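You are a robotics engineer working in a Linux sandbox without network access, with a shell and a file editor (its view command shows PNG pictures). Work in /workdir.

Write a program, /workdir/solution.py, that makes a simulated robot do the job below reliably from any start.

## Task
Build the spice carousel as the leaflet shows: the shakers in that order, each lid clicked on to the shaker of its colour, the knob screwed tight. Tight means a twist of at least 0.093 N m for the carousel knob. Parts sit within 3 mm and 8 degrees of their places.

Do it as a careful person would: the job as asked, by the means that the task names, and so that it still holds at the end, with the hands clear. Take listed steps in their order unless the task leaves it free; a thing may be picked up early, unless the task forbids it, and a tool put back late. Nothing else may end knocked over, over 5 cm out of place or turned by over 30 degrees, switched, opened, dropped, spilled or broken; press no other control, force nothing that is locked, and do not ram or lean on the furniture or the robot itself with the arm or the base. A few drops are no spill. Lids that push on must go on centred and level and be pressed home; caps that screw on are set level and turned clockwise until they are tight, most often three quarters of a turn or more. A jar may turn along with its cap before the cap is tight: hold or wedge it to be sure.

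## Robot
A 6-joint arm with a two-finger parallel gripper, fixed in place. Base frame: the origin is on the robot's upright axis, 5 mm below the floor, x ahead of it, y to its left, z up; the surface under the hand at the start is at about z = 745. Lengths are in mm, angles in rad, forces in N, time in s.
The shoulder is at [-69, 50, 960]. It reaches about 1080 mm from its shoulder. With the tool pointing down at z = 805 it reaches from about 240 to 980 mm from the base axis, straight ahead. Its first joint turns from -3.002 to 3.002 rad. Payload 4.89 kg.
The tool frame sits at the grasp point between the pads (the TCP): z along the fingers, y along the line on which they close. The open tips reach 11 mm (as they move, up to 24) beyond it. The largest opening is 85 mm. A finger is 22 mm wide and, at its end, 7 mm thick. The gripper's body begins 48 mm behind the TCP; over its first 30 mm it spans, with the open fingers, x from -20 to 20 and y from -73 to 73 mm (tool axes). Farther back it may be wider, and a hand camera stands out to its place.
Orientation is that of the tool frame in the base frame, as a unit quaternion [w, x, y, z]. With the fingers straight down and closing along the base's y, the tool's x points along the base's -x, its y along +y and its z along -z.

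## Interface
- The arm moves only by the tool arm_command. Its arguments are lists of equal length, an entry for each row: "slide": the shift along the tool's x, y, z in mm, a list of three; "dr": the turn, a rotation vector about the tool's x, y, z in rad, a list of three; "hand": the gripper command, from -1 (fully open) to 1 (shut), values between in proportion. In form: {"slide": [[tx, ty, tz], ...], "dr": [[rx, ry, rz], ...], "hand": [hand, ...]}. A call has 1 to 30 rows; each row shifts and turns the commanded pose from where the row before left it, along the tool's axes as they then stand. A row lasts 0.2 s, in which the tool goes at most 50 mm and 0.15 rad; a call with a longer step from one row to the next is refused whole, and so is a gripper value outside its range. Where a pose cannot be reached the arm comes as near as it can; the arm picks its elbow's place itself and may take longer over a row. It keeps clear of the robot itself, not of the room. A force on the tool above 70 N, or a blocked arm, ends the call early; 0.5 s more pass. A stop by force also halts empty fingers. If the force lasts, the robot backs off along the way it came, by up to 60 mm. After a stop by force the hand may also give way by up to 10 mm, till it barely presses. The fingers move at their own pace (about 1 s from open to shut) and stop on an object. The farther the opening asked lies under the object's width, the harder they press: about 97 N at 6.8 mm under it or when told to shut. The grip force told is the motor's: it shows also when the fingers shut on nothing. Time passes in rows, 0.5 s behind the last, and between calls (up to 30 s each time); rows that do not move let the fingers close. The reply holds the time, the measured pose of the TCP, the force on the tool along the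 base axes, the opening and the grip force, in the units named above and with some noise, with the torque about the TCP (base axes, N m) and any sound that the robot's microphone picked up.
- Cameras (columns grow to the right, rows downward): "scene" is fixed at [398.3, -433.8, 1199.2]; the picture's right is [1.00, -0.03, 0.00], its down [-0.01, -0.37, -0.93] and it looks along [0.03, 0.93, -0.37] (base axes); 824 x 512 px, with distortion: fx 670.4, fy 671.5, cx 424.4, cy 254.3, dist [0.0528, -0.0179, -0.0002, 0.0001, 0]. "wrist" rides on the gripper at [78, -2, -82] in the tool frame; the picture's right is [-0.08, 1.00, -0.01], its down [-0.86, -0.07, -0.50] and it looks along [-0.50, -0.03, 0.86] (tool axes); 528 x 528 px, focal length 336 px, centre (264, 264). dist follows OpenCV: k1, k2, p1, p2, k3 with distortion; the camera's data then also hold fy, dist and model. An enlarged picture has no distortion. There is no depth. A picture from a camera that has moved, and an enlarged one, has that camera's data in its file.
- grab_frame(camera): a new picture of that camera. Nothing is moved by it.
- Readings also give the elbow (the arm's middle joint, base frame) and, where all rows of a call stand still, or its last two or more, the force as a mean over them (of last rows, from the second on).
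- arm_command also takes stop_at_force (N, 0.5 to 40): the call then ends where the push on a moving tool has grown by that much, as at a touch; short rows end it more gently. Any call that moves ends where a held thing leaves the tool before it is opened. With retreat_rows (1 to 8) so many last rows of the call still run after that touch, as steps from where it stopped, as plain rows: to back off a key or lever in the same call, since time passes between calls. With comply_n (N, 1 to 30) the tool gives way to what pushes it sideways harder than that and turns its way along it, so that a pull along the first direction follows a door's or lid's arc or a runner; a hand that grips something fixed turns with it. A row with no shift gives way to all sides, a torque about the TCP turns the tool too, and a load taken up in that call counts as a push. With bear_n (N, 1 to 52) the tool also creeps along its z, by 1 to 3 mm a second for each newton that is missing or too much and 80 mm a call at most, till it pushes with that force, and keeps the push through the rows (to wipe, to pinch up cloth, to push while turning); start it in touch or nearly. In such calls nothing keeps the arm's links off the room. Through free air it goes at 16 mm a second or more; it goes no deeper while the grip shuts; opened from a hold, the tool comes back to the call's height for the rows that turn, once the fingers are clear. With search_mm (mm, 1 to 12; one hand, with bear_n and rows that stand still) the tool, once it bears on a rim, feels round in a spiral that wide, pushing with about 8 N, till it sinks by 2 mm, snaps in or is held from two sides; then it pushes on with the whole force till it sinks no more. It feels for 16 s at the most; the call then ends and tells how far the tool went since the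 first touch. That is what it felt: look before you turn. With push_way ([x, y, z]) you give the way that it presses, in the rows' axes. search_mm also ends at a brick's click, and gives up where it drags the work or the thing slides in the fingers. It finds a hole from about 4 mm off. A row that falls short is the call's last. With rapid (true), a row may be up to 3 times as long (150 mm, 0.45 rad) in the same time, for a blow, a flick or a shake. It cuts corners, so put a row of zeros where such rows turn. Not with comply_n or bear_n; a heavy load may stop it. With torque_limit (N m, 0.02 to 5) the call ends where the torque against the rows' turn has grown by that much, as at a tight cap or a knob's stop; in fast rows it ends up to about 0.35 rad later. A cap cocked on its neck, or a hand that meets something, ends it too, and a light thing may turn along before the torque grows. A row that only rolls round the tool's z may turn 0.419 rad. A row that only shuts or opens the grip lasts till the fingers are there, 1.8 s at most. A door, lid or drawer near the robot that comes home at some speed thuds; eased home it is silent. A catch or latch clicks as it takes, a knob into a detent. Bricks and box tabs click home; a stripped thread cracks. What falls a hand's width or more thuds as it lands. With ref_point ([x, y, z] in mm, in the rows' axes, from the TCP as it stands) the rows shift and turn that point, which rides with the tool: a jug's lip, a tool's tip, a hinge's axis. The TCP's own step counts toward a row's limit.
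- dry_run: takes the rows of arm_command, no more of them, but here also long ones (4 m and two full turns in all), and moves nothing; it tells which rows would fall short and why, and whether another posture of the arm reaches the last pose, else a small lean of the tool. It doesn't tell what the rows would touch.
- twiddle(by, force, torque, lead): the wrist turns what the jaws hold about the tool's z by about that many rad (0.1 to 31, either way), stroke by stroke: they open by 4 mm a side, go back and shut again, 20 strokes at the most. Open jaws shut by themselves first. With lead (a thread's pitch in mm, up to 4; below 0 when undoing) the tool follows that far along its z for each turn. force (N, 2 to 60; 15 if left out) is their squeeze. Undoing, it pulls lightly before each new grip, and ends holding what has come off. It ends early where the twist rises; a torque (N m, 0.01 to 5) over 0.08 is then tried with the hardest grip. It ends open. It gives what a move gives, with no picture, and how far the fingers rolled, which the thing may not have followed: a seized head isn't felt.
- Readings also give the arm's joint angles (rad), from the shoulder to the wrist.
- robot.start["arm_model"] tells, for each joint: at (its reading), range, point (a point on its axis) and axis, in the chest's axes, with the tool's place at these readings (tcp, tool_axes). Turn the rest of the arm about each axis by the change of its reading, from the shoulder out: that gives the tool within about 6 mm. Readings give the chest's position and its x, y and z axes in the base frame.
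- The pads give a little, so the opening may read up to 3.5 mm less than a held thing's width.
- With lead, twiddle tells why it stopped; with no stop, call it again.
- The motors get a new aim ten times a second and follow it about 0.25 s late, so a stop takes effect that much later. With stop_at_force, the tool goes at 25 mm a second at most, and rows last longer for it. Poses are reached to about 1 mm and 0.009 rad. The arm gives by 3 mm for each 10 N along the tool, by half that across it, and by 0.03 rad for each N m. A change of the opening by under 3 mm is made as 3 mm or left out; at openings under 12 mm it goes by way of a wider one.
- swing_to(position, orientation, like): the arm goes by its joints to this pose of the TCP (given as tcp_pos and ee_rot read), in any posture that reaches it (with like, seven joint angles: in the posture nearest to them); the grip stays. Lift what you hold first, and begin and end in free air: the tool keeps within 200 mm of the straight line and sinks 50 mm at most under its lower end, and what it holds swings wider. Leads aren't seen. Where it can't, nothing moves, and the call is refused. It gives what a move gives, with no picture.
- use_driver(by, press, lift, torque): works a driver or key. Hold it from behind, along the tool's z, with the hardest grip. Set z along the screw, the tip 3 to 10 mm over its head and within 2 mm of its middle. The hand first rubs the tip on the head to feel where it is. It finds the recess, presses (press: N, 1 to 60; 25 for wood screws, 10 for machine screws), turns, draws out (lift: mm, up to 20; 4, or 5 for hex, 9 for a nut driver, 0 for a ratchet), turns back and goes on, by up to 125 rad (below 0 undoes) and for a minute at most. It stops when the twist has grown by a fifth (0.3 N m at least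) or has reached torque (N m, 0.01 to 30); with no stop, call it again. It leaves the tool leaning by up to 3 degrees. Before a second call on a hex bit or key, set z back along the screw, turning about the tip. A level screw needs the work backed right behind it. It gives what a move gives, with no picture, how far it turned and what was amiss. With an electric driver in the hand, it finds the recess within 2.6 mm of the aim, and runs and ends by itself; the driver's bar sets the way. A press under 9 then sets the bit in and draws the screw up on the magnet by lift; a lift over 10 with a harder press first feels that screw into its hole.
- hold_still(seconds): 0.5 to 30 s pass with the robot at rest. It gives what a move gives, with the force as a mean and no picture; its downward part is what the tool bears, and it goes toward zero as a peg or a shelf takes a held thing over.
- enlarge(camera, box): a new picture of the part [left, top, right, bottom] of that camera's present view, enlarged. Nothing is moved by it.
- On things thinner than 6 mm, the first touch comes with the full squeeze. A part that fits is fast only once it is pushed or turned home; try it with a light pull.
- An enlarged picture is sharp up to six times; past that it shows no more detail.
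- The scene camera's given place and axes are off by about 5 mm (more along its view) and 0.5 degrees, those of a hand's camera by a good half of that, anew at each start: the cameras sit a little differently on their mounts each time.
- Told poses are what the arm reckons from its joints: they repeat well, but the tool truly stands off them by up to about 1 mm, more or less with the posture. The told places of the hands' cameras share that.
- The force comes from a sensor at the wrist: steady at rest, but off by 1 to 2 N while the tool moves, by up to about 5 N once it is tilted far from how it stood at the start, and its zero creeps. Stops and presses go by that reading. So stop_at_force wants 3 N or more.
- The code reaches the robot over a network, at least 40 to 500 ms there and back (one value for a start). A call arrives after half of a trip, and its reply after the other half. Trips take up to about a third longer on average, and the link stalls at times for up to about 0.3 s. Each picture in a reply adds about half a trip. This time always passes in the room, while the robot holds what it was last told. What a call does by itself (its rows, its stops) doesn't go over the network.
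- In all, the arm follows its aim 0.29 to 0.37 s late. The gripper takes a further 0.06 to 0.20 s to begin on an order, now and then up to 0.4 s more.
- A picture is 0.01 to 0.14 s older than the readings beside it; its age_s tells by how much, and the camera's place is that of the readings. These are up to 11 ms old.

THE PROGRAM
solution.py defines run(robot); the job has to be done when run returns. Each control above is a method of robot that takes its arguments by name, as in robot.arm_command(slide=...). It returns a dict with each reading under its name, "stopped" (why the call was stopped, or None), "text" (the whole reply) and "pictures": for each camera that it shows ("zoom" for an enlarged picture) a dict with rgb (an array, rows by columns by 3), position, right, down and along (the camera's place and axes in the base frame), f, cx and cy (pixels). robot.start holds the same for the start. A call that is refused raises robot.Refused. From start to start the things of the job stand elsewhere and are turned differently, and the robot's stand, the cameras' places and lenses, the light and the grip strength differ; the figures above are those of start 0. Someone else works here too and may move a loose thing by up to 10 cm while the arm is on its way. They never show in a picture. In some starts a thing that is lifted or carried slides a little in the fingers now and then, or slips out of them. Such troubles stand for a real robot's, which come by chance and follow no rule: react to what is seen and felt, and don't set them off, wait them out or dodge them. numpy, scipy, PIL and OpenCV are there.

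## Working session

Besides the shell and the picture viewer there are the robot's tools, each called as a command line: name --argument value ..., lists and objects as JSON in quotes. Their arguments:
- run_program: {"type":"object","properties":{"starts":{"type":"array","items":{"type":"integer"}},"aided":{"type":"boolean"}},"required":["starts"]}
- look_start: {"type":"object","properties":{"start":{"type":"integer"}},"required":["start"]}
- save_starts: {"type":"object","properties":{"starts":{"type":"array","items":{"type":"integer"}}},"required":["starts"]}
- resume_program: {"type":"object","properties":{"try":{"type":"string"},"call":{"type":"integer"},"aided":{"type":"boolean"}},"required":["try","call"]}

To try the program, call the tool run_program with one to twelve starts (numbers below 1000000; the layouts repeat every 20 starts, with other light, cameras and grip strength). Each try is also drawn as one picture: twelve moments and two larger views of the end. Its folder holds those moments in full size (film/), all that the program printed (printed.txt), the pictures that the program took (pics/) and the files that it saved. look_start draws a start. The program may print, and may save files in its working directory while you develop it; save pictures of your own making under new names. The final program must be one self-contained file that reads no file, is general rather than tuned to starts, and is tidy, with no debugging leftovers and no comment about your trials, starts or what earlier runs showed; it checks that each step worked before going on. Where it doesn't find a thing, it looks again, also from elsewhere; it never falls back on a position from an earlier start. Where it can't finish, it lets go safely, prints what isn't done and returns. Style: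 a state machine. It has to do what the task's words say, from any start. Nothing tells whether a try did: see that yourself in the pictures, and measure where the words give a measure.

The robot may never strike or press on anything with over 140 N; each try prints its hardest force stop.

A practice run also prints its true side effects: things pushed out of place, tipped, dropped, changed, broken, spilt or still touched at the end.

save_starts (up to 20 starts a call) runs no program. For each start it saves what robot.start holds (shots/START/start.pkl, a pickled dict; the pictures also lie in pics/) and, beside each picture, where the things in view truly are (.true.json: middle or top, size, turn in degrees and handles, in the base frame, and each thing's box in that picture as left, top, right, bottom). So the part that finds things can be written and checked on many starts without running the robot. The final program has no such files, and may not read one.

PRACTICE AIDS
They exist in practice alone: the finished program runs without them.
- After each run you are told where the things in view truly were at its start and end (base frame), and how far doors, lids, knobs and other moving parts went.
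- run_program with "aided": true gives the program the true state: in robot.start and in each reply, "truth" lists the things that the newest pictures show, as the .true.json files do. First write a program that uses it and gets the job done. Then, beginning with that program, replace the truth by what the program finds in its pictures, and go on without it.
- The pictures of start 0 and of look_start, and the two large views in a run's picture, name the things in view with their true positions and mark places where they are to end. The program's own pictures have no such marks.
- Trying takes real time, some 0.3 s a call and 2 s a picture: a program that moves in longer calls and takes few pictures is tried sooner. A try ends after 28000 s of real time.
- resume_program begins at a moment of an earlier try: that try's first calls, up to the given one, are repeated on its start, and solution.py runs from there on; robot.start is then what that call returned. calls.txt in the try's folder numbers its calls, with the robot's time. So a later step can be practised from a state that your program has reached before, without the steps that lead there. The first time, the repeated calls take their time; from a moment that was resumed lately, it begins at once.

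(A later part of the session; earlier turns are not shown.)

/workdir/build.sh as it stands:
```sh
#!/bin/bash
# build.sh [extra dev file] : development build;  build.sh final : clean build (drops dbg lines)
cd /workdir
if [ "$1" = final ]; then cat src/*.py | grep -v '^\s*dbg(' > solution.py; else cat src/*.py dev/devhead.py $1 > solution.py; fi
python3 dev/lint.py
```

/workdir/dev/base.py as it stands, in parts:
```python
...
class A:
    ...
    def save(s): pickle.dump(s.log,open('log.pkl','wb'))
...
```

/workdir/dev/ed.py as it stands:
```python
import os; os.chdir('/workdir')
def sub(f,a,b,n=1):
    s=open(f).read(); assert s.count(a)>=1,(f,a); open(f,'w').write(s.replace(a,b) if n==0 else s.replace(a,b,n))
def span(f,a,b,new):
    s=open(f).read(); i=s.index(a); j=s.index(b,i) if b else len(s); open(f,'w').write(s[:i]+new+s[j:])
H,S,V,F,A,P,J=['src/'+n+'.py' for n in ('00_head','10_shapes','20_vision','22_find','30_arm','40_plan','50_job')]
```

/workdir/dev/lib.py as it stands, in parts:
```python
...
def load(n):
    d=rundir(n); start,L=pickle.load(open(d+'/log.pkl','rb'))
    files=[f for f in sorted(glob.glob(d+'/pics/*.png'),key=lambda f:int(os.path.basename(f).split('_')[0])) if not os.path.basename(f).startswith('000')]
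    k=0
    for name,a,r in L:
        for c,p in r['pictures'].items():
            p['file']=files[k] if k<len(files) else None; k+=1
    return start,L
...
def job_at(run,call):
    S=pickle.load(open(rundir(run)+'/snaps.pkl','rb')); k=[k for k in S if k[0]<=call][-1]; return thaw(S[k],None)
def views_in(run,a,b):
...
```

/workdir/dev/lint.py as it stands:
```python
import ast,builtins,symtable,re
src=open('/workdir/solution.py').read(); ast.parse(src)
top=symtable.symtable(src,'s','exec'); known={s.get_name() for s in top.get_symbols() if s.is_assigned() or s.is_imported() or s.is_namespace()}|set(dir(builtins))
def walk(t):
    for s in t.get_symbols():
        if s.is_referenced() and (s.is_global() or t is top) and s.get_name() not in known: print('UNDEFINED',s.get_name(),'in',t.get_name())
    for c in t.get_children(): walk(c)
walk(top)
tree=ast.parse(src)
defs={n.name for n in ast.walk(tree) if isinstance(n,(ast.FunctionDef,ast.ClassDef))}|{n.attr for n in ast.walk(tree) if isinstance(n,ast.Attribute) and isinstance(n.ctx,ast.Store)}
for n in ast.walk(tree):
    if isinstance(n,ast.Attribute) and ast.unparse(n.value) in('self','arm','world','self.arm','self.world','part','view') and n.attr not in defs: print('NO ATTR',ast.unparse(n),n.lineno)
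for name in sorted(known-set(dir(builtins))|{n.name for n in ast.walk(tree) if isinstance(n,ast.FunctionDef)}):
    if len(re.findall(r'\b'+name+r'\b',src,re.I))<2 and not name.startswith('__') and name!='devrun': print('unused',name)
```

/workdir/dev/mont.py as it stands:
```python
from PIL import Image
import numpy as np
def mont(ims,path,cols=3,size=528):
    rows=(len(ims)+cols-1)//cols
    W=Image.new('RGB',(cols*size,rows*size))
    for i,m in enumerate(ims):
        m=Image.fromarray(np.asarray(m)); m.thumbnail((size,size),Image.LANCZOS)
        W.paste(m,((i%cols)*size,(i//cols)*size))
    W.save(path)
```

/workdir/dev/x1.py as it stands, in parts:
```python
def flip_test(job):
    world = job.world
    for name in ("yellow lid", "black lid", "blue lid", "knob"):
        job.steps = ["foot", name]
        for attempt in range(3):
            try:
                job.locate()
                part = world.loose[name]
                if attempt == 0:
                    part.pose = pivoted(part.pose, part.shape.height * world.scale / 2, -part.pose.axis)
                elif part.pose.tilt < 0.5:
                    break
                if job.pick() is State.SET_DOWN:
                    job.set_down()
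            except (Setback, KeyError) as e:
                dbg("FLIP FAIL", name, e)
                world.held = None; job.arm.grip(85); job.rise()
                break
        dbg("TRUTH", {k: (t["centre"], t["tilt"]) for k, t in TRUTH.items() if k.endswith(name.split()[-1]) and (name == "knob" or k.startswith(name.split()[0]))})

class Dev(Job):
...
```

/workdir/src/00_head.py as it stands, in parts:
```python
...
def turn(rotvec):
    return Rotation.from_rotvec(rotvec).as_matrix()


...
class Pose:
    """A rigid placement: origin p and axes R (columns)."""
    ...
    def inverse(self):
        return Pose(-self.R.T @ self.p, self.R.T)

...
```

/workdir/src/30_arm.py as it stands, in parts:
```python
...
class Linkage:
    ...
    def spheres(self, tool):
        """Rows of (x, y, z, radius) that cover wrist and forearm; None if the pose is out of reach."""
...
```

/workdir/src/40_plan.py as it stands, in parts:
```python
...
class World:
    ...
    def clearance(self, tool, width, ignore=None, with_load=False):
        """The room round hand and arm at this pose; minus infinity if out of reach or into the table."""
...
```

run_program --starts '[24,31,25,27]' --aided true

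```text
start 24: the program ran to its end; ended at 133 s after 82 calls; force stops 0; side effects: none; picture: runs/016_start24/film.png
truly, at the start (base frame, mm): bearing ring middle [461.0, -114.0, 743.0], turned -20.0 degrees; spice turntable middle [639.0, 134.0, 773.0], turned -51.0 degrees; red paprika shaker middle [468.0, -322.0, 773.0], turned -145.0 degrees; green marjoram shaker middle [585.0, -184.0, 773.0], turned -131.0 degrees; yellow caraway shaker middle [548.0, -415.0, 765.0], turned 63.0 degrees; black pepper shaker middle [695.0, -255.0, 773.0], turned -157.0 degrees; blue garlic shaker middle [530.0, -44.0, 773.0], turned 114.0 degrees; red shaker lid middle [608.0, -286.0, 748.0], turned -72.0 degrees; green shaker lid middle [717.0, -358.0, 748.0], turned 51.0 degrees; yellow shaker lid middle [497.0, 161.0, 746.0], turned 110.0 degrees; black shaker lid middle [468.0, -221.0, 748.0], turned 125.0 degrees; blue shaker lid middle [526.0, -140.0, 748.0], turned 43.0 degrees; carousel knob middle [537.0, 209.0, 754.0], turned 126.0 degrees
truly, at the end (base frame, mm): bearing ring middle [461.0, -114.0, 743.0], turned -20.0 degrees; spice turntable middle [639.0, 134.0, 773.0], turned -51.0 degrees; red paprika shaker middle [468.0, -322.0, 773.0], turned -145.0 degrees; green marjoram shaker middle [585.0, -184.0, 773.0], turned -131.0 degrees; yellow caraway shaker middle [548.0, -415.0, 765.0], turned 63.0 degrees; black pepper shaker middle [695.0, -255.0, 773.0], turned -157.0 degrees; blue garlic shaker middle [530.0, -44.0, 773.0], turned 114.0 degrees; red shaker lid middle [608.0, -286.0, 748.0], turned -72.0 degrees; green shaker lid middle [717.0, -358.0, 748.0], turned 51.0 degrees; yellow shaker lid middle [497.0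, 161.0, 746.0], turned 110.0 degrees; black shaker lid middle [468.0, -221.0, 748.0], turned 125.0 degrees; blue shaker lid middle [526.0, -140.0, 748.0], turned 43.0 degrees; carousel knob middle [537.0, 209.0, 754.0], turned 126.0 degrees; carousel foot middle [650.0, -60.0, 800.0], turned -96.0 degrees; spice carousel leaflet middle [904.0, -83.0, 864.0], turned -96.0 degrees; carousel parts board middle [631.0, -58.0, 736.0], turned -96.0 degrees
Not done: ring, turntable, knob, red shaker, green shaker, yellow shaker, black shaker, blue shaker, red lid, green lid, yellow lid, black lid, blue lid

start 31: the program ran to its end; ended at 183 s after 114 calls; force stops 0; side effects: none; picture: runs/016_start31/film.png
truly, at the start (base frame, mm): bearing ring middle [505.0, 70.0, 763.0], turned -130.0 degrees; spice turntable middle [652.0, 241.0, 790.0], turned 158.0 degrees; red paprika shaker middle [460.0, -233.0, 782.0], turned 169.0 degrees; green marjoram shaker middle [538.0, -250.0, 790.0], turned -142.0 degrees; yellow caraway shaker middle [650.0, -168.0, 790.0], turned -138.0 degrees; black pepper shaker middle [616.0, -309.0, 790.0], turned -76.0 degrees; blue garlic shaker middle [541.0, -128.0, 790.0], turned -169.0 degrees; red shaker lid middle [629.0, -253.0, 765.0], turned 55.0 degrees; green shaker lid middle [696.0, -298.0, 765.0], turned -43.0 degrees; yellow shaker lid middle [475.0, -70.0, 765.0], turned -82.0 degrees; black shaker lid middle [714.0, -207.0, 765.0], turned -40.0 degrees; blue shaker lid middle [561.0, -379.0, 763.0], turned -138.0 degrees; carousel knob middle [503.0, 211.0, 772.0], turned 38.0 degrees
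truly, at the end (base frame, mm): bearing ring middle [505.0, 70.0, 763.0], turned -130.0 degrees; spice turntable middle [652.0, 241.0, 790.0], turned 158.0 degrees; red paprika shaker middle [460.0, -233.0, 782.0], turned 169.0 degrees; green marjoram shaker middle [538.0, -250.0, 790.0], turned -142.0 degrees; yellow caraway shaker middle [650.0, -168.0, 790.0], turned -138.0 degrees; black pepper shaker middle [616.0, -309.0, 790.0], turned -76.0 degrees; blue garlic shaker middle [541.0, -128.0, 790.0], turned -169.0 degrees; red shaker lid middle [629.0, -253.0, 765.0], turned 55.0 degrees; green shaker lid middle [696.0, -298.0, 765.0], turned -43.0 degrees; yellow shaker lid middle [475.0, -70.0, 765.0], turned -82.0 degrees; black shaker lid middle [714.0, -207.0, 765.0], turned -40.0 degrees; blue shaker lid middle [561.0, -379.0, 763.0], turned -138.0 degrees; carousel knob middle [516.0, 170.0, 772.0], turned 143.0 degrees; carousel foot middle [645.0, -23.0, 816.0], turned -88.0 degrees; spice carousel leaflet middle [898.0, -15.0, 883.0], turned -89.0 degrees; carousel parts board middle [627.0, -23.0, 754.0], turned -88.0 degrees
Not done: ring, turntable, knob, red shaker, green shaker, yellow shaker, black shaker, blue shaker, red lid, green lid, yellow lid, black lid, blue lid

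start 25: the program ran to its end; ended at 778 s after 508 calls; force stops 0; side effects: none; picture: runs/016_start25/film.png
truly, at the start (base frame, mm): bearing ring middle [209.0, 562.0, 747.0], turned -52.0 degrees; spice turntable middle [296.0, 759.0, 775.0], turned 144.0 degrees; red paprika shaker middle [435.0, 333.0, 775.0], turned 100.0 degrees; green marjoram shaker middle [523.0, 470.0, 775.0], turned -71.0 degrees; yellow caraway shaker middle [648.0, 436.0, 775.0], turned 100.0 degrees; black pepper shaker middle [714.0, 484.0, 767.0], turned 80.0 degrees; blue garlic shaker middle [337.0, 434.0, 775.0], turned -47.0 degrees; red shaker lid middle [594.0, 521.0, 749.0], turned 38.0 degrees; green shaker lid middle [441.0, 411.0, 749.0], turned 92.0 degrees; yellow shaker lid middle [237.0, 508.0, 749.0], turned -17.0 degrees; black shaker lid middle [549.0, 227.0, 749.0], turned -3.0 degrees; blue shaker lid middle [678.0, 303.0, 747.0], turned 162.0 degrees; carousel knob middle [122.0, 649.0, 756.0], turned -23.0 degrees
truly, at the end (base frame, mm): spice turntable middle [424.0, 552.0, 809.0], turned 101.0 degrees; red paprika shaker middle [385.0, 511.0, 818.0], turned 118.0 degrees; green marjoram shaker middle [452.0, 503.0, 818.0], turned 50.0 degrees; yellow caraway shaker middle [481.0, 562.0, 818.0], turned 109.0 degrees; black pepper shaker middle [432.0, 608.0, 818.0], turned 97.0 degrees; blue garlic shaker middle [373.0, 577.0, 818.0], turned -127.0 degrees; red shaker lid middle [385.0, 511.0, 849.0], turned 46.0 degrees; green shaker lid middle [452.0, 503.0, 849.0], turned 25.0 degrees; yellow shaker lid middle [481.0, 562.0, 849.0], turned -33.0 degrees; black shaker lid middle [432.0, 608.0, 849.0], turned 49.0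 degrees; blue shaker lid middle [373.0, 577.0, 849.0], turned -124.0 degrees; carousel knob middle [424.0, 553.0, 862.0], turned 174.0 degrees; carousel foot middle [424.0, 553.0, 802.0], turned -45.0 degrees; carousel parts board middle [411.0, 539.0, 738.0], turned -45.0 degrees; spice carousel leaflet middle [601.0, 730.0, 866.0], turned -45.0 degrees
PICK (ring): the fingers are 34.3 mm apart, so they don't hold the ring
The carousel is built.

start 27: the program ran to its end; ended at 797 s after 486 calls; force stops 0; side effects: none; picture: runs/016_start27/film.png
truly, at the start (base frame, mm): bearing ring middle [329.0, 329.0, 751.0], turned 170.0 degrees; spice turntable middle [225.0, 691.0, 781.0], turned 108.0 degrees; red paprika shaker middle [654.0, 313.0, 773.0], turned -134.0 degrees; green marjoram shaker middle [673.0, 457.0, 782.0], turned -39.0 degrees; yellow caraway shaker middle [259.0, 430.0, 782.0], turned -86.0 degrees; black pepper shaker middle [508.0, 285.0, 782.0], turned -127.0 degrees; blue garlic shaker middle [437.0, 392.0, 782.0], turned 82.0 degrees; red shaker lid middle [549.0, 521.0, 757.0], turned 140.0 degrees; green shaker lid middle [568.0, 289.0, 757.0], turned -136.0 degrees; yellow shaker lid middle [425.0, 270.0, 757.0], turned -110.0 degrees; black shaker lid middle [476.0, 236.0, 757.0], turned -41.0 degrees; blue shaker lid middle [556.0, 362.0, 757.0], turned 4.0 degrees; carousel knob middle [52.0, 654.0, 763.0], turned -136.0 degrees
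truly, at the end (base frame, mm): spice turntable middle [377.0, 543.0, 814.0], turned 98.0 degrees; red paprika shaker middle [338.0, 506.0, 822.0], turned -104.0 degrees; green marjoram shaker middle [400.0, 494.0, 822.0], turned -95.0 degrees; yellow caraway shaker middle [430.0, 551.0, 822.0], turned -94.0 degrees; black pepper shaker middle [386.0, 596.0, 822.0], turned -67.0 degrees; blue garlic shaker middle [330.0, 568.0, 822.0], turned -164.0 degrees; red shaker lid middle [338.0, 506.0, 852.0], turned 149.0 degrees; green shaker lid middle [400.0, 494.0, 852.0], turned -53.0 degrees; yellow shaker lid middle [430.0, 551.0, 852.0], turned -86.0 degrees; black shaker lid middle [386.0, 596.0, 852.0], turned 11.0 degrees; blue shaker lid middle [330.0, 568.0, 852.0], turned -64.0 degrees; carousel knob middle [377.0, 543.0, 864.0], turned -83.0 degrees; carousel foot middle [377.0, 543.0, 807.0], turned -42.0 degrees; carousel parts board middle [364.0, 530.0, 746.0], turned -42.0 degrees; spice carousel leaflet middle [545.0, 730.0, 874.0], turned -42.0 degrees
The carousel is built.
```

```bash
cd /workdir && for s in 25 27; do grep -E "lowered|searched|search_mm|inspect|snap|STATE LOWER" runs/016_start$s/dbg.txt | grep -B2 -A4 search_mm | sed 's/arm_command {.bear_n.: 8, .search_mm.: 3, .push_way.: [^}]*}//' | cut -c1-230 | grep -v "^--"; echo; done; grep -E "FLIP|TRUTH|grasp|locate|set down|hold" runs/016_start24/dbg.txt runs/016_start31/dbg.txt -h | cut -c1-170
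```

```text
[148] STATE LOWER knob 253.3 
[149] lowered 12.98 [-0.1  0.7  0.5]
[151]      the tool went since the first touch: [-0.6, 1.2, -6.1] | stopped in row 3: it sank and bears again, or is held from two sides; the commanded pose is now the measured one [425.0, 552.2, 880.5] [0.2, -0.4, 1.4] [0.11, 0.0
[151] searched 6.57 [ 0.2 -0.4  1.4]
[153] lowered 6.67 [ 0.4 -0.4  1.6]
[215] inspect knob [-0.01  0.81  0.47] 0.23 0.76
[234] STATE LOWER red shaker 440.3 
[235] lowered 12.1 [-0.6 -2.1  0.3]
[237]      the tool went since the first touch: [-1.1, -1.5, -11.9] | stopped in row 3: it sank and bears again, or is held from two sides; the commanded pose is now the measured one [385.6, 513.0, 835.1] [-0.6, -0.5, 2.1] [0.07, 
[237] searched -0.22 [-0.6 -0.5  2.1]
[239] lowered -0.42 [-0.7 -1.2  2. ]
[245] inspect red shaker [ 0.72  1.   -0.73] 1.33 0.77
[267] STATE LOWER green shaker 481.3 

[113] STATE LOWER knob 197.1 
[114] lowered 12.65 [-0.1 -0.5  0.2]
[116]      the tool went since the first touch: [-2.2, -0.2, -5.0] | stopped in row 3: it sank and bears again, or is held from two sides; the commanded pose is now the measured one [375.6, 542.4, 883.1] [-0.2, -0.3, 0.2] [0.08, -
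[116] searched 7.62 [-0.2 -0.3  0.2]
[118] lowered 7.72 [ 0.3 -0.2 -0.2]
[192] inspect knob [-1.   -1.08 -0.54] 0.35 0.69
[214] STATE LOWER red shaker 434.2 
[215] lowered 13.17 [-0.7 -0.4  0.4]
[217]      the tool went since the first touch: [-3.1, -1.5, -13.2] | stopped in row 3: it sank and bears again, or is held from two sides; the commanded pose is now the measured one [339.1, 506.2, 838.7] [0.2, -0.6, 1.5] [0.1, -0
[217] searched -0.06 [ 0.2 -0.6  1.5]
[219] lowered -0.26 [-0.8 -0.2  1.3]
[225] inspect red shaker [-1.84  0.7  -0.31] 0.45 0.73
[247] STATE LOWER green shaker 477.1 
[387] STATE LOWER green lid 654.9 
[388] lowered 7.58 [-0.8 -0.3 -1. ]
[390]      the tool went since the first touch: [-1.7, -1.7, -0.5] [399.0, 495.6, 867.4] [2.6, 0.0, 8.0] [0.17, 0.01, -0.02] 40.8
[390] searched 0.01 [2.6 0.  8. ]
[392]     arm_command {'stop_at_force': 8} heard: snap | stopped in row 2: touch [398.8, 495.2, 867.6] [-0.7, 0.3, 0.2] [0.02, 0.03, -0.01] 40.8
[392] lowered 0.21 [-0.7  0.3  0.2]
[398] inspect green lid [ 0.58 -0.78 -0.09] 0.7 0.73

[41] locate yellow lid [498.77 160.11 739.49] 21.82 0.86 moved [ 2.98  0.59 -0.92] above board -0.86
[41] FLIP FAIL yellow lid 'yellow shaker'
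[42] TRUTH {'yellow shaker lid': ([497.0, 161.0, 746.0], 22)}
[48] locate black lid [ 467.31 -221.39  740.2 ] 0.13 0.73 moved [-0.13  0.09  1.62] above board -0.15
[48] FLIP FAIL black lid 'black shaker'
[49] TRUTH {'black shaker lid': ([468.0, -221.0, 748.0], 0)}
[55] locate blue lid [ 525.69 -140.08  740.16] 0.3 0.71 moved [ 2.37 -0.88 -2.1 ] above board -0.19
[55] FLIP FAIL blue lid 'blue shaker'
[56] TRUTH {'blue shaker lid': ([526.0, -140.0, 748.0], 0)}
[62] locate knob [536.42 208.15 741.04] 0.46 0.75 moved [-0.87 -1.02  2.11] above board 0.69
[62] grasp [527.71 204.3  767.1 ] slant 45.35 roll 0.04 47.43 False 9.46
[64] FLIP FAIL knob the knob has moved
[66] TRUTH {'carousel knob': ([537.0, 209.0, 754.0], 0)}
[41] locate yellow lid [476.93 -69.61 758.26] 22.59 0.85 moved [ 1.98  0.78 -0.04] above board 0.45
[41] FLIP FAIL yellow lid 'yellow shaker'
[42] TRUTH {'yellow shaker lid': ([475.0, -70.0, 765.0], 23)}
[48] locate black lid [ 712.91 -206.04  758.11] 0.17 0.75 moved [-0.86  0.15  0.69] above board 0.3
[48] FLIP FAIL black lid 'black shaker'
[49] TRUTH {'black shaker lid': ([714.0, -207.0, 765.0], 0)}
[55] locate blue lid [ 559.85 -375.54  756.77] 19.31 0.8 moved [-0.83  0.17  0.17] above board -1.04
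[55] FLIP FAIL blue lid 'blue shaker'
[56] TRUTH {'blue shaker lid': ([561.0, -379.0, 763.0], 19)}
[62] locate knob [502.44 211.29 759.17] 0.77 0.76 moved [-0.81 -0.54 -0.21] above board 1.36
[62] grasp [510.17 216.11 785.23] slant 45.35 roll 0.16 46.58 False 7.6
[68] hold knob [ 7.05 -0.7   5.94] [-0.71  0.    0.7 ] -> [-1.21  0.3  13.56] [-0.71 -0.01  0.7 ] 0.97 30.4 30.58
[70] hold knob [-1.21  0.3  13.56] [-0.71 -0.01  0.7 ] -> [-1.53  0.32 13.2 ] [-0.71  0.    0.7 ] 0.95 30.0 30.58
[72] set down 0.93
[80] locate knob [506.11 177.14 773.57] 88.77 0.45 moved [ 0.04 -1.81 -0.47] above board 15.76
[80] grasp [523.95 158.53 783.6 ] slant 42.93 roll 1.1 46.58 False 16.56
[86] hold knob [11.24 -0.29 24.03] [-0.72 -0.   -0.7 ] -> [11.27 -0.05 24.  ] [-0.72 -0.   -0.7 ] 0.52 29.6 30.58
[88] hold knob [11.27 -0.05 24.  ] [-0.72 -0.   -0.7 ] -> [11.3  -0.05 23.98] [-0.72 -0.   -0.7 ] 0.46 29.6 30.58
[90] set down 11.68
[98] locate knob [514.63 170.24 769.47] 0.63 0.56 moved [-0.68  0.41 -0.01] above board 11.67
[98] TRUTH {'carousel knob': ([516.0, 170.0, 772.0], 180)}
```

```bash
cd /workdir && python3 - <<'EOF'
exec(open('/workdir/dev/ed.py').read())
sub('dev/x1.py','''    world = job.world
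''','''    world = job.world
    Dev.is_home = lambda *a: False
''')
sub('dev/x1.py','"blue lid", "knob"','"blue lid", "green lid"')
EOF
./build.sh dev/x1.py
```

```text
NO ATTR self.done 1916
NO ATTR self.done 1917
```

run_program --starts '[24,35]' --aided true

```text
start 24: the program ran to its end; ended at 352 s after 209 calls; force stops 0; side effects: none; picture: runs/017_start24/film.png
truly, at the start (base frame, mm): bearing ring middle [461.0, -114.0, 743.0], turned -20.0 degrees; spice turntable middle [639.0, 134.0, 773.0], turned -51.0 degrees; red paprika shaker middle [468.0, -322.0, 773.0], turned -145.0 degrees; green marjoram shaker middle [585.0, -184.0, 773.0], turned -131.0 degrees; yellow caraway shaker middle [548.0, -415.0, 765.0], turned 63.0 degrees; black pepper shaker middle [695.0, -255.0, 773.0], turned -157.0 degrees; blue garlic shaker middle [530.0, -44.0, 773.0], turned 114.0 degrees; red shaker lid middle [608.0, -286.0, 748.0], turned -72.0 degrees; green shaker lid middle [717.0, -358.0, 748.0], turned 51.0 degrees; yellow shaker lid middle [497.0, 161.0, 746.0], turned 110.0 degrees; black shaker lid middle [468.0, -221.0, 748.0], turned 125.0 degrees; blue shaker lid middle [526.0, -140.0, 748.0], turned 43.0 degrees; carousel knob middle [537.0, 209.0, 754.0], turned 126.0 degrees
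truly, at the end (base frame, mm): bearing ring middle [461.0, -114.0, 743.0], turned -20.0 degrees; spice turntable middle [639.0, 134.0, 773.0], turned -51.0 degrees; red paprika shaker middle [468.0, -322.0, 773.0], turned -145.0 degrees; green marjoram shaker middle [585.0, -184.0, 773.0], turned -131.0 degrees; yellow caraway shaker middle [548.0, -415.0, 765.0], turned 63.0 degrees; black pepper shaker middle [695.0, -255.0, 773.0], turned -157.0 degrees; blue garlic shaker middle [530.0, -44.0, 773.0], turned 114.0 degrees; red shaker lid middle [608.0, -286.0, 748.0], turned -72.0 degrees; green shaker lid middle [544.0, 29.0, 748.0], turned -3.0 degrees; yellow shaker lid middle [640.0, -349.0, 748.0], turned 125.0 degrees; black shaker lid middle [502.0, -241.0, 748.0], turned 43.0 degrees; blue shaker lid middle [758.0, 68.0, 748.0], turned -137.0 degrees; carousel knob middle [537.0, 209.0, 754.0], turned 126.0 degrees; carousel foot middle [650.0, -60.0, 800.0], turned -96.0 degrees; spice carousel leaflet middle [904.0, -83.0, 864.0], turned -96.0 degrees; carousel parts board middle [631.0, -58.0, 736.0], turned -96.0 degrees
Not done: ring, turntable, knob, red shaker, green shaker, yellow shaker, black shaker, blue shaker, red lid, green lid, yellow lid, black lid, blue lid

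start 35: the program ran to its end; ended at 392 s after 227 calls; force stops 0; side effects: none; picture: runs/017_start35/film.png
truly, at the start (base frame, mm): bearing ring middle [496.0, 181.0, 755.0], turned 158.0 degrees; spice turntable middle [747.0, 314.0, 785.0], turned 82.0 degrees; red paprika shaker middle [474.0, -275.0, 785.0], turned 110.0 degrees; green marjoram shaker middle [641.0, -278.0, 785.0], turned 104.0 degrees; yellow caraway shaker middle [498.0, -133.0, 785.0], turned 108.0 degrees; black pepper shaker middle [668.0, -118.0, 785.0], turned -23.0 degrees; blue garlic shaker middle [783.0, -295.0, 785.0], turned -86.0 degrees; red shaker lid middle [560.0, -209.0, 761.0], turned -2.0 degrees; green shaker lid middle [484.0, -28.0, 758.0], turned 165.0 degrees; yellow shaker lid middle [566.0, -265.0, 761.0], turned -137.0 degrees; black shaker lid middle [522.0, 94.0, 761.0], turned -56.0 degrees; blue shaker lid middle [569.0, -80.0, 761.0], turned 139.0 degrees; carousel knob middle [531.0, 231.0, 767.0], turned 120.0 degrees; carousel foot middle [678.0, 33.0, 811.0], turned -95.0 degrees; carousel parts board middle [658.0, 35.0, 749.0], turned -95.0 degrees
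truly, at the end (base frame, mm): bearing ring middle [496.0, 181.0, 755.0], turned 158.0 degrees; spice turntable middle [747.0, 314.0, 785.0], turned 82.0 degrees; red paprika shaker middle [474.0, -275.0, 785.0], turned 110.0 degrees; green marjoram shaker middle [641.0, -278.0, 785.0], turned 104.0 degrees; yellow caraway shaker middle [498.0, -133.0, 785.0], turned 108.0 degrees; black pepper shaker middle [668.0, -118.0, 785.0], turned -23.0 degrees; blue garlic shaker middle [783.0, -295.0, 785.0], turned -86.0 degrees; red shaker lid middle [560.0, -209.0, 761.0], turned -2.0 degrees; green shaker lid middle [544.0, 36.0, 761.0], turned -51.0 degrees; yellow shaker lid middle [572.0, 333.0, 761.0], turned -89.0 degrees; black shaker lid middle [549.0, 109.0, 761.0], turned -125.0 degrees; blue shaker lid middle [606.0, 269.0, 761.0], turned 138.0 degrees; carousel knob middle [531.0, 231.0, 767.0], turned 120.0 degrees; carousel foot middle [678.0, 33.0, 811.0], turned -95.0 degrees; spice carousel leaflet middle [930.0, 13.0, 878.0], turned -96.0 degrees; carousel parts board middle [658.0, 35.0, 749.0], turned -95.0 degrees
Not done: ring, turntable, knob, red shaker, green shaker, yellow shaker, black shaker, blue shaker, red lid, green lid, yellow lid, black lid, blue lid
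```

```bash
cd /workdir && grep -E "FLIP|TRUTH|grasp|locate|set down|hold| map " runs/017_start24/dbg.txt runs/017_start35/dbg.txt -h | sed 's/map.*red lid/map red lid/' | cut -c1-220
```

```text
[35] map red lid [ 607. -286.  746.] t3 q0.68; green lid [ 717. -359.  747.] t10 q0.73; yellow lid [495. 160. 748.] t9 q0.78; black lid [ 467. -221.  746.] t1 q0.70; blue lid [ 525. -140.  746.] t2 q0.60 
[41] locate yellow lid [498.69 160.02 739.56] 21.65 0.82 moved [ 3.06  0.71 -1.42] above board -0.71
[41] grasp [497.21 160.21 765.94] slant 23.71 roll 0.44 58.91 False 8.87
[47] hold yellow lid [-1.55 -0.26 12.95] [-0.72  0.    0.7 ] -> [-1.96 -0.05 12.72] [-0.72 -0.    0.7 ] 0.94 42.4 42.91
[49] hold yellow lid [-1.96 -0.05 12.72] [-0.72 -0.    0.7 ] -> [-2.14 -0.06 12.9 ] [-0.72  0.    0.7 ] 0.99 42.4 42.91
[51] set down -0.09
[59] locate yellow lid [ 523.1  -266.75  762.3 ] 89.57 0.58 moved [0.52 0.86 0.66] above board 22.03
[59] grasp [ 540.75 -284.37  770.91] slant 43.73 roll 0.3 58.91 False 11.91
[65] hold yellow lid [11.65 -0.44 23.21] [-0.72  0.   -0.7 ] -> [ 9.72 -0.07 25.87] [-0.73  0.01 -0.69] 0.85 42.9 42.91
[67] hold yellow lid [ 9.72 -0.07 25.87] [-0.73  0.01 -0.69] -> [ 9.77 -0.06 25.85] [-0.72  0.   -0.69] 0.78 42.9 42.91
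[69] set down -0.51
[77] locate yellow lid [ 639.   -348.86  740.99] 5.97 0.65 moved [-2.37 -2.76  1.23] above board 0.72
[77] TRUTH {'yellow shaker lid': ([640.0, -349.0, 748.0], 180)}
[83] locate black lid [ 467.39 -221.14  740.1 ] 0.2 0.76 moved [0.11 0.42 1.62] above board -0.17
[83] grasp [ 459.79 -224.48  765.18] slant 45.35 roll 0.87 58.91 False 5.61
[89] hold black lid [-0.49 -1.31 13.26] [0.71 0.   0.7 ] -> [-0.62 -0.13 13.22] [0.71 0.   0.7 ] 0.82 42.9 42.91
[91] hold black lid [-0.62 -0.13 13.22] [0.71 0.   0.7 ] -> [-0.57 -0.18 13.15] [0.71 0.   0.7 ] 0.65 42.9 42.91
[93] set down 1.39
[101] locate black lid [ 508.95 -243.12  760.66] 90.65 0.63 moved [ 1.53  2.4  -2.46] above board 20.38
[101] grasp [ 492.34 -226.26  769.93] slant 36.22 roll 0.36 58.91 False 21.51
[107] hold black lid [-14.14  -0.09  21.44] [ 0.81  0.   -0.58] -> [-15.22  -0.25  21.95] [ 0.8   0.01 -0.6 ] 0.79 42.9 42.91
[109] hold black lid [-15.22  -0.25  21.95] [ 0.8   0.01 -0.6 ] -> [-15.18  -0.17  21.88] [ 0.8 -0.  -0.6] 0.8 42.9 42.91
[111] set down -1.39
[119] locate black lid [ 501.46 -240.82  740.73] 1.29 0.71 moved [ 0.14 -0.44  1.85] above board 0.46
[119] TRUTH {'black shaker lid': ([502.0, -241.0, 748.0], 180)}
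[125] locate blue lid [ 525.66 -140.04  740.04] 0.25 0.76 moved [0.65 0.3  0.99] above board -0.23
[125] grasp [ 518.06 -143.35  765.12] slant 45.35 roll 0.68 58.91 False 13.75
[131] hold blue lid [ 1.19 -0.55 13.67] [ 0.71 -0.    0.7 ] -> [ 0.88  0.04 13.46] [ 0.71 -0.    0.7 ] 0.82 42.9 42.91
[133] hold blue lid [ 0.88  0.04 13.46] [ 0.71 -0.    0.7 ] -> [ 0.89  0.01 13.51] [ 0.72 -0.    0.7 ] 0.8 42.9 42.91
[135] set down 1.34
[143] locate blue lid [745.16  41.87 761.12] 90.19 0.67 moved [-0.18 -0.42 -1.94] above board 20.85
[143] grasp [736.7   21.61 771.39] slant 28.31 roll 1.15 58.91 False 12.25
[149] hold blue lid [-14.07   0.53  18.9 ] [ 0.88  0.   -0.47] -> [-14.3  -0.1  18.1] [ 0.9  -0.   -0.44] 0.84 42.4 42.91
[149] FLIP FAIL blue lid there is no place to set it down
[150] TRUTH {'blue shaker lid': ([758.0, 68.0, 748.0], 180)}
[156] locate green lid [ 716.25 -358.03  739.99] 0.17 0.79 moved [0.88 0.38 0.6 ] above board -0.28
[156] grasp [ 718.19 -366.14  765.06] slant 45.35 roll 0.86 58.91 False 16.3
[162] hold green lid [-1.92 -0.21 12.98] [-0.71  0.    0.7 ] -> [-1.88 -0.05 13.22] [-0.71  0.    0.7 ] 0.99 42.9 42.91
[164] hold green lid [-1.88 -0.05 13.22] [-0.71  0.    0.7 ] -> [-1.87 -0.07 13.21] [-0.71  0.    0.7 ] 0.96 42.9 42.91
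[166] set down 0.2
[174] locate green lid [750.66  40.85 761.53] 90.31 0.63 moved [ 3.14 -1.58 -0.39] above board 21.26
[174] grasp [742.16  20.59 771.76] slant 28.43 roll 1.15 58.91 False 12.35
[180] hold green lid [-14.02  -0.03  18.41] [ 0.88 -0.   -0.47] -> [-14.29  -0.01  18.37] [ 0.88  0.   -0.47] 0.77 42.4 42.91
[182] hold green lid [-14.29  -0.01  18.37] [ 0.88  0.   -0.47] -> [-15.    -0.19  19.43] [ 0.89 -0.01 -0.46] 0.82 42.4 42.91
[184] set down 12.56
[192] locate green lid [544.68  23.86 751.29] 24.66 0.29 moved [-2.11 -3.62 -1.54] above board 11.02
[192] FLIP FAIL green lid the green lid is not where it was seen
[193] TRUTH {'green shaker lid': ([544.0, 29.0, 748.0], 180)}
[209] map red lid [ 607. -286.  746.] t3 q0.68; green lid [543.  28. 745.] t16 q0.57; yellow lid [ 640. -350.  747.] t16 q0.61; black lid [ 501. -241.  745.] t15 q0.60; blue lid [757.  68. 748.] t13 q0.61 
[35] map red lid [ 560. -209.  760.] t3 q0.78; green lid [484. -28. 758.] t10 q0.73; yellow lid [ 566. -265.  761.] t5 q0.81; black lid [521.  94. 761.] t1 q0.79; blue lid [569. -80. 760.] t2 q0.74 
[41] locate yellow lid [ 565.72 -264.82  753.81] 0.25 0.84 moved [ 0.57 -0.05 -0.45] above board -0.1
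[41] grasp [ 565.   -256.29  778.97] slant 45.35 roll 2.08 57.31 False 10.8
[48] hold yellow lid [-1.14  0.59 13.19] [-0.71 -0.    0.71] -> [-0.75  0.16 13.71] [-0.71  0.    0.71] 0.97 41.1 41.31
[50] hold yellow lid [-0.75  0.16 13.71] [-0.71  0.    0.71] -> [-0.79  0.23 13.77] [-0.71 -0.    0.71] 0.98 41.1 41.31
[52] set down -0.35
[60] locate yellow lid [573.12 340.07 773.76] 90.25 0.72 moved [ 1.62 -0.24 -0.46] above board 19.85
[60] grasp [573.27 316.4  783.38] slant 35.82 roll 1.07 57.31 False 15.14
[67] hold yellow lid [-12.57   0.06  21.67] [ 0.81 -0.01 -0.58] -> [-12.95   0.05  21.54] [ 0.81  0.   -0.58] 0.75 41.1 41.31
[69] hold yellow lid [-12.95   0.05  21.54] [ 0.81  0.   -0.58] -> [-12.93   0.19  21.52] [ 0.81  0.   -0.58] 0.76 41.1 41.31
[71] set down 0.09
[79] locate yellow lid [571.57 332.97 754.61] 1.73 0.75 moved [-0.12 -0.25  0.61] above board 0.7
[79] TRUTH {'yellow shaker lid': ([572.0, 333.0, 761.0], 180)}
[85] locate black lid [521.54  93.82 753.55] 0.26 0.8 moved [ 0.49  0.14 -0.02] above board -0.36
[85] grasp [529.73  95.97 778.72] slant 45.35 roll 0.08 57.31 False 8.61
[92] hold black lid [-3.35  0.12 12.93] [-0.71 -0.    0.7 ] -> [-2.89  0.19 13.18] [-0.71  0.    0.7 ] 0.99 41.1 41.31
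[94] hold black lid [-2.89  0.19 13.18] [-0.71  0.    0.7 ] -> [-3.1   0.21 13.11] [-0.71  0.    0.7 ] 0.96 41.1 41.31
[96] set down -0.46
[104] locate black lid [613.1  188.08 775.26] 89.26 0.59 moved [ 1.83 -2.42  1.16] above board 21.35
[104] grasp [636.26 197.46 784.17] slant 43.42 roll 0.08 57.31 False 20.02
[111] hold black lid [11.11  1.16 24.44] [-0.72  0.   -0.69] -> [ 8.69  0.21 29.12] [-0.73  0.   -0.69] 0.86 41.1 41.31
[113] hold black lid [ 8.69  0.21 29.12] [-0.73  0.   -0.69] -> [ 8.7   0.15 29.05] [-0.73  0.   -0.69] 0.78 41.1 41.31
[115] set down -0.97
[123] locate black lid [548.87 109.6  754.7 ] 1.4 0.76 moved [-4.45  1.63  1.77] above board 0.79
[123] TRUTH {'black shaker lid': ([549.0, 109.0, 761.0], 180)}
[129] locate blue lid [569.05 -80.14 753.96] 0.32 0.81 moved [-0.03  0.14  1.06] above board 0.05
[129] grasp [568.32 -71.73 779.12] slant 45.35 roll 1.78 57.31 False 14.69
[136] hold blue lid [-1.46 -1.08 12.54] [-0.71 -0.    0.7 ] -> [-1.32  0.18 13.07] [-0.71  0.    0.7 ] 0.99 41.1 41.31
[138] hold blue lid [-1.32  0.18 13.07] [-0.71  0.    0.7 ] -> [-1.34  0.2  13.08] [-0.71  0.    0.7 ] 0.98 41.1 41.31
[140] set down -0.25
[148] locate blue lid [616.73 198.56 774.22] 90.19 0.65 moved [-3.2 -0.4 -0.1] above board 20.31
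[148] grasp [616.61 173.44 782.72] slant 44.35 roll 1.85 57.31 False 8.91
[155] hold blue lid [12.41  0.92 22.73] [-0.72  0.   -0.69] -> [10.03  0.2  26.49] [-0.71  0.01 -0.7 ] 0.85 41.1 41.31
[157] hold blue lid [10.03  0.2  26.49] [-0.71  0.01 -0.7 ] -> [ 9.86  0.41 26.23] [-0.71  0.   -0.71] 0.73 41.1 41.31
[159] set down -1.42
[167] locate blue lid [605.62 269.51 755.24] 10.4 0.56 moved [-5.29 -0.25  2.74] above board 1.33
[167] TRUTH {'blue shaker lid': ([606.0, 269.0, 761.0], 180)}
[173] locate green lid [486.1  -28.38 751.25] 16.99 0.85 moved [ 0.74  0.12 -0.17] above board -2.65
[173] grasp [486.89 -28.46 777.81] slant 28.36 roll 0.04 57.31 False 17.56
[180] hold green lid [-2.67  0.28 13.77] [-0.71 -0.    0.7 ] -> [-2.42  0.18 13.77] [-0.71  0.    0.7 ] 0.98 41.1 41.31
[182] hold green lid [-2.42  0.18 13.77] [-0.71  0.    0.7 ] -> [-2.43  0.18 13.76] [-0.71  0.    0.7 ] 0.99 41.1 41.31
[184] set down -0.27
[192] locate green lid [539.71 -32.47 775.15] 89.73 0.61 moved [4.42 1.78 0.86] above board 21.24
[192] grasp [548.24 -52.65 785.81] slant 27.85 roll 2.07 57.31 False 5.73
[199] hold green lid [-13.61  -0.37  19.54] [ 0.88  0.   -0.47] -> [-13.52   0.18  19.96] [ 0.88  0.   -0.47] 0.7 40.8 41.31
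[201] hold green lid [-13.52   0.18  19.96] [ 0.88  0.   -0.47] -> [-14.65   0.22  21.94] [ 0.88  0.01 -0.47] 0.81 40.8 41.31
[203] set down -0.84
[211] locate green lid [543.73  35.62 754.87] 1.39 0.71 moved [-0.95  0.83  1.8 ] above board 0.96
[211] TRUTH {'green shaker lid': ([544.0, 36.0, 761.0], 180)}
[227] map red lid [ 560. -209.  760.] t3 q0.76; green lid [544.  36. 761.] t12 q0.66; yellow lid [571. 333. 758.] t14 q0.68; black lid [549. 109. 761.] t12 q0.69; blue lid [606. 269. 759.] t4 q0.71 
```

```bash
cd /workdir && dev/seg 017_start24 182 186 200 zzzz; grep -h -B1 "set down" runs/01[3-7]*/dbg.txt | grep -v "^--" | sed 's/arm_command//; s/stopped in//' | paste - - | awk '{print $NF, $0}' | sort -n -r | head -8 | cut -c1-170; cat > dev/t14.py <<'EOF'
exec(open('dev/lib.py').read())
ims=[]
for run,cs in (('17_24',(77,119,59,101)),('17_35',(123,167,211,104))):
    row=[]
    for c in cs:
        j,V=views_in(run,c-6,c)
        row.append(np.hstack([cv2.resize(v.rgb,(230,230),interpolation=cv2.INTER_AREA) for v in (V[0],V[2])]))
    ims.append(np.hstack(row))
Image.fromarray(np.vstack(ims)).save('v/r.png')
EOF
python3 dev/t14.py
```

```text
[182]    held kept [-14.4   -0.11  18.61] [ 50.5   -0.01 -27.07] 0.71 free [-15.    -0.19  19.43] [ 50.79  -0.37 -26.53] 0.81
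[182] hold green lid [-14.29  -0.01  18.37] [ 0.88  0.   -0.47] -> [-15.    -0.19  19.43] [ 0.89 -0.01 -0.46] 0.82 42.4 42.91
[184]     arm_command {'stop_at_force': 4} the forearm leant on something, up to 91 N | hardest press of base, trunk or arm so far: 86 N | stops so far: 1 | stopped in row 6: the arm was blocked (fore
[184] set down 12.56
[185]     arm_command {} hardest press of base, trunk or arm so far: 86 N | stops so far: 1 [539.1, 34.5, 775.1] [0.8, 0.3, -0.3] [0.01, -0.04, -0.17] 53.6
[186]     arm_command {} hardest press of base, trunk or arm so far: 86 N | stops so far: 1 [539.3, 34.3, 848.4] [0.6, 0.4, -0.7] [-0.02, -0.08, -0.15] 53.6

12.56 [184]      {'stop_at_force': 4} the forearm leant on something, up to 91 N | hardest press of base, trunk or arm so far: 86 N | stops so far: 1 |  row 6: the arm wa
11.68 [90]      {'stop_at_force': 4}  row 4: touch [506.7, 173.4, 794.3] [-2.9, 0.4, 2.3] [-0.04, -0.2, 0.03] 29.6	[90] set down 11.68
8.59 [289]      {'stop_at_force': 4}  row 4: touch [616.3, -184.6, 791.5] [-1.0, -0.3, 1.4] [-0.06, -0.3, -0.07] 40.8	[289] set down 8.59
8.44 [393]      {'stop_at_force': 4}  row 5: touch [694.9, -198.1, 790.9] [-0.6, 0.0, 1.5] [-0.07, -0.3, -0.02] 40.8	[393] set down 8.44
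1.39 [93]      {'stop_at_force': 4}  row 6: touch [513.8, -251.6, 772.9] [0.3, -0.4, 1.7] [0.08, 0.02, -0.02] 42.9	[93] set down 1.39
1.34 [135]      {'stop_at_force': 4}  row 6: touch [749.2, 51.6, 772.1] [-0.1, -1.0, 2.0] [0.16, -0.04, 0.01] 42.9	[135] set down 1.34
1.33 [445]      {'stop_at_force': 4}  row 6: touch [672.3, -211.2, 795.7] [-0.4, 0.0, 1.0] [0.02, -0.08, 0.0] 40.5	[445] set down 1.33
1.21 [374]      {'stop_at_force': 4}  row 6: touch [687.8, -207.7, 773.1] [-0.7, -0.4, 1.0] [0.06, -0.21, 0.01] 40.5	[374] set down 1.21
```

View /workdir/v/r.png

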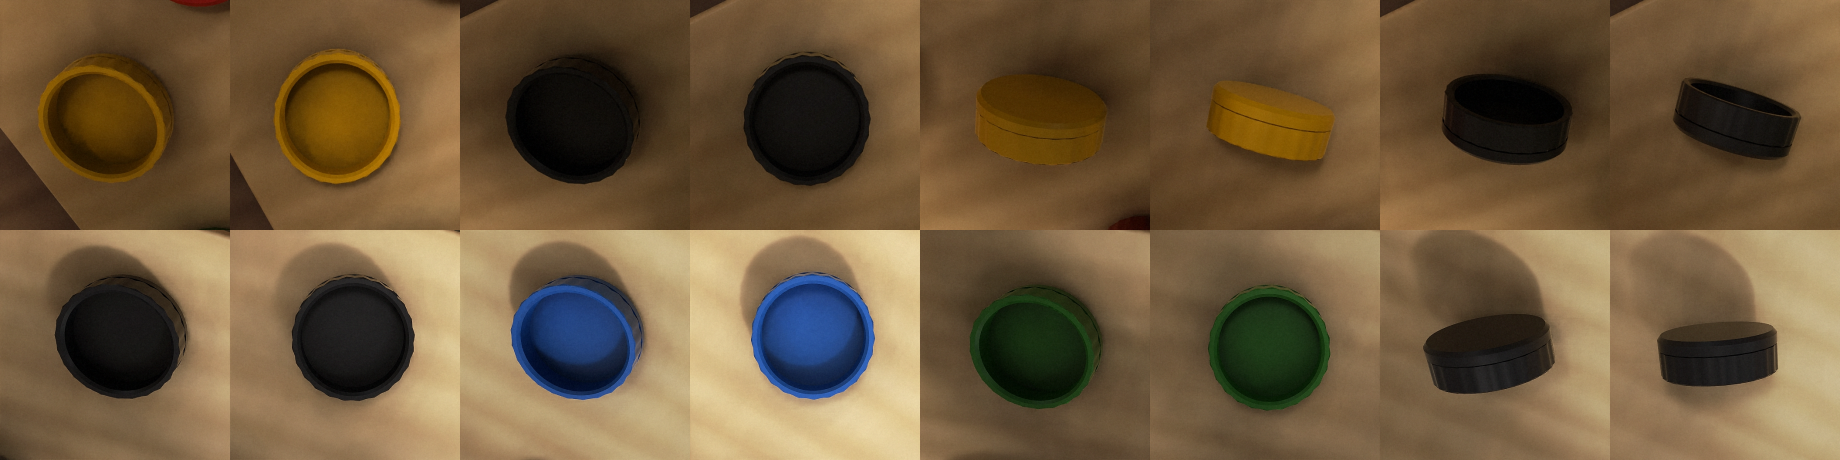

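```bash
cd /workdir && grep -l -E "leant|hardest press" runs/*/dbg.txt; cat > dev/t15.py <<'EOF'
exec(open('dev/lib.py').read())
s,L=load('17_24'); j=job_at('17_24',181); w=j.world
def fk(s,q):
    m=s['arm_model']; P=np.array(m['point'],float); Ax=np.array(m['axis'],float); tcp=np.array(m['tcp'],float)
    for i in range(7):
        R=turn(Ax[i]*(q[i]-m['at'][i])); P[i+1:]=(P[i+1:]-P[i])@R.T+P[i]; Ax[i+1:]=Ax[i+1:]@R.T; tcp=R@(tcp-P[i])+P[i]
    return P+s['chest position'],Ax,tcp+s['chest position']
if __name__=='__main__':
    print(s['arm_model'])
    r=L[183][2]; print(r['text'])
    q=r['ee_rot']; tool=Pose(r['tcp_pos'],Rotation.from_quat(q[1:]+q[:1]).as_matrix())
    print(w.arm.linkage.spheres(tool)); print(w.board,w.clearance(tool,43)); print(fk(s,r['joint angles']))
    print(w.frame.inverse()(w.arm.linkage.spheres(tool)[:,:3]),w.bounds)
EOF
python3 dev/t15.py; ls runs/017_start24/film
```

```text
runs/017_start24/dbg.txt
{'at': [-1.10322, 0.06981, 0.0, 1.77413, 1.84411, 1.57149, -1.10392], 'range': [[-2.96706, 2.96706], [-1.65806, 1.95477], [0.0, 0.0], [0.03491, 2.86234], [-1.15192, 4.76475], [-2.96706, 2.96706], [-3.05433, 3.05433]], 'point': [[60.0, 0.0, 0.0], [183.2, 62.2, 0.0], [183.2, 62.2, 0.0], [79.6, -23.3, 424.0], [249.8, -360.2, 318.2], [363.1, -303.0, 318.2], [408.2, -392.3, 218.2]], 'axis': [[0.0, 0.0, 1.0], [0.8926, 0.4508, 0.0], [0.0, 0.0, 0.0], [0.8926, 0.4508, 0.0], [-0.8926, -0.4508, 0.0], [-0.4508, 0.8926, 0.0], [-0.0005, -0.0003, -1.0]], 'slides': [False, False, False, False, False, False, False], 'tcp': [408.1, -392.3, 76.1], 'tool_axes': [[-1.0, -0.0008, 0.0005], [-0.0008, 1.0, -0.0003], [-0.0005, -0.0003, -1.0]]}
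clock: 319.3
tcp_pos: [539.2, 34.5, 775.1]
ee_rot: [0.195, 0.788, -0.33, 0.481]
wrist_force: [0.7, 0.3, -0.5]
torque: [0.0, -0.05, -0.16]
gripper_width: 42.4
gripper_force: 40.7
joint angles: [0.152, 0.976, 0.0, 2.335, 4.163, 2.365, -2.571]
elbow: [406.8, 60.1, 1198.1]
joints allow a turn about the tool's z of: [5.585, -0.349]
the forearm leant on something, up to 91 N
chest position: [-0.0, 0.0, 960.0]
chest axes: [[1.0, 0.0, 0.0], [0.0, 1.0, 0.0], [0.0, 0.0, 1.0]]
hardest press of base, trunk or arm so far: 86 N
stops so far: 1
stopped in row 6: the arm was blocked (forearm on something outside); the commanded pose is now the measured one
[[469.92 103.28 825.79  43.  ]
 [454.17 118.91 837.31  43.  ]
 [438.43 134.54 848.83  43.  ]
 [419.53 153.3  862.65  43.  ]
 [386.71 185.88 886.66  62.  ]
 [354.18 180.87 849.    62.  ]
 [321.65 175.85 811.34  62.  ]
 [331.31 113.13 811.34  62.  ]
 [340.98  50.42 811.34  62.  ]
 [351.12  51.98 870.45  62.  ]
 [361.27  53.54 929.57  62.  ]
 [371.41  55.11 988.68  62.  ]]
740.2711312409083 45.44667706987975
(array([[  60.  ,    0.  ,  960.  ],
       [  39.11,  136.42,  960.  ],
       [  39.11,  136.42,  960.  ],
       [ 406.91,   60.25, 1198.2 ],
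       [ 341.53,   50.27,  811.82],
       [ 322.32,  175.73,  811.83],
       [ 450.41,  123.25,  840.92]]), array([[ 0.  ,  0.  ,  1.  ],
       [-0.15,  0.99,  0.  ],
       [ 0.  ,  0.  ,  0.  ],
       [-0.15,  0.99,  0.  ],
       [ 0.15, -0.99, -0.  ],
       [-0.65, -0.1 , -0.75],
       [ 0.63, -0.63, -0.46]]), array([539.84,  34.39, 775.35]))
[[-142.65 -196.49   85.52]
 [-156.45 -213.86   97.04]
 [-170.25 -231.23  108.56]
 [-186.82 -252.08  122.38]
 [-215.59 -288.28  146.39]
 [-207.02 -320.07  108.73]
 [-198.46 -351.85   71.07]
 [-137.18 -335.34   71.07]
 [ -75.91 -318.83   71.07]
 [ -78.58 -308.91  130.18]
 [ -81.25 -299.    189.3 ]
 [ -83.92 -289.09  248.41]] [-330.  330. -172.  133.]
00_0s.png
01_23s.png
02_43s.png
03_92s.png
04_111s.png
05_135s.png
06_162s.png
07_191s.png
08_224s.png
09_265s.png
10_315s.png
11_352s.png
```

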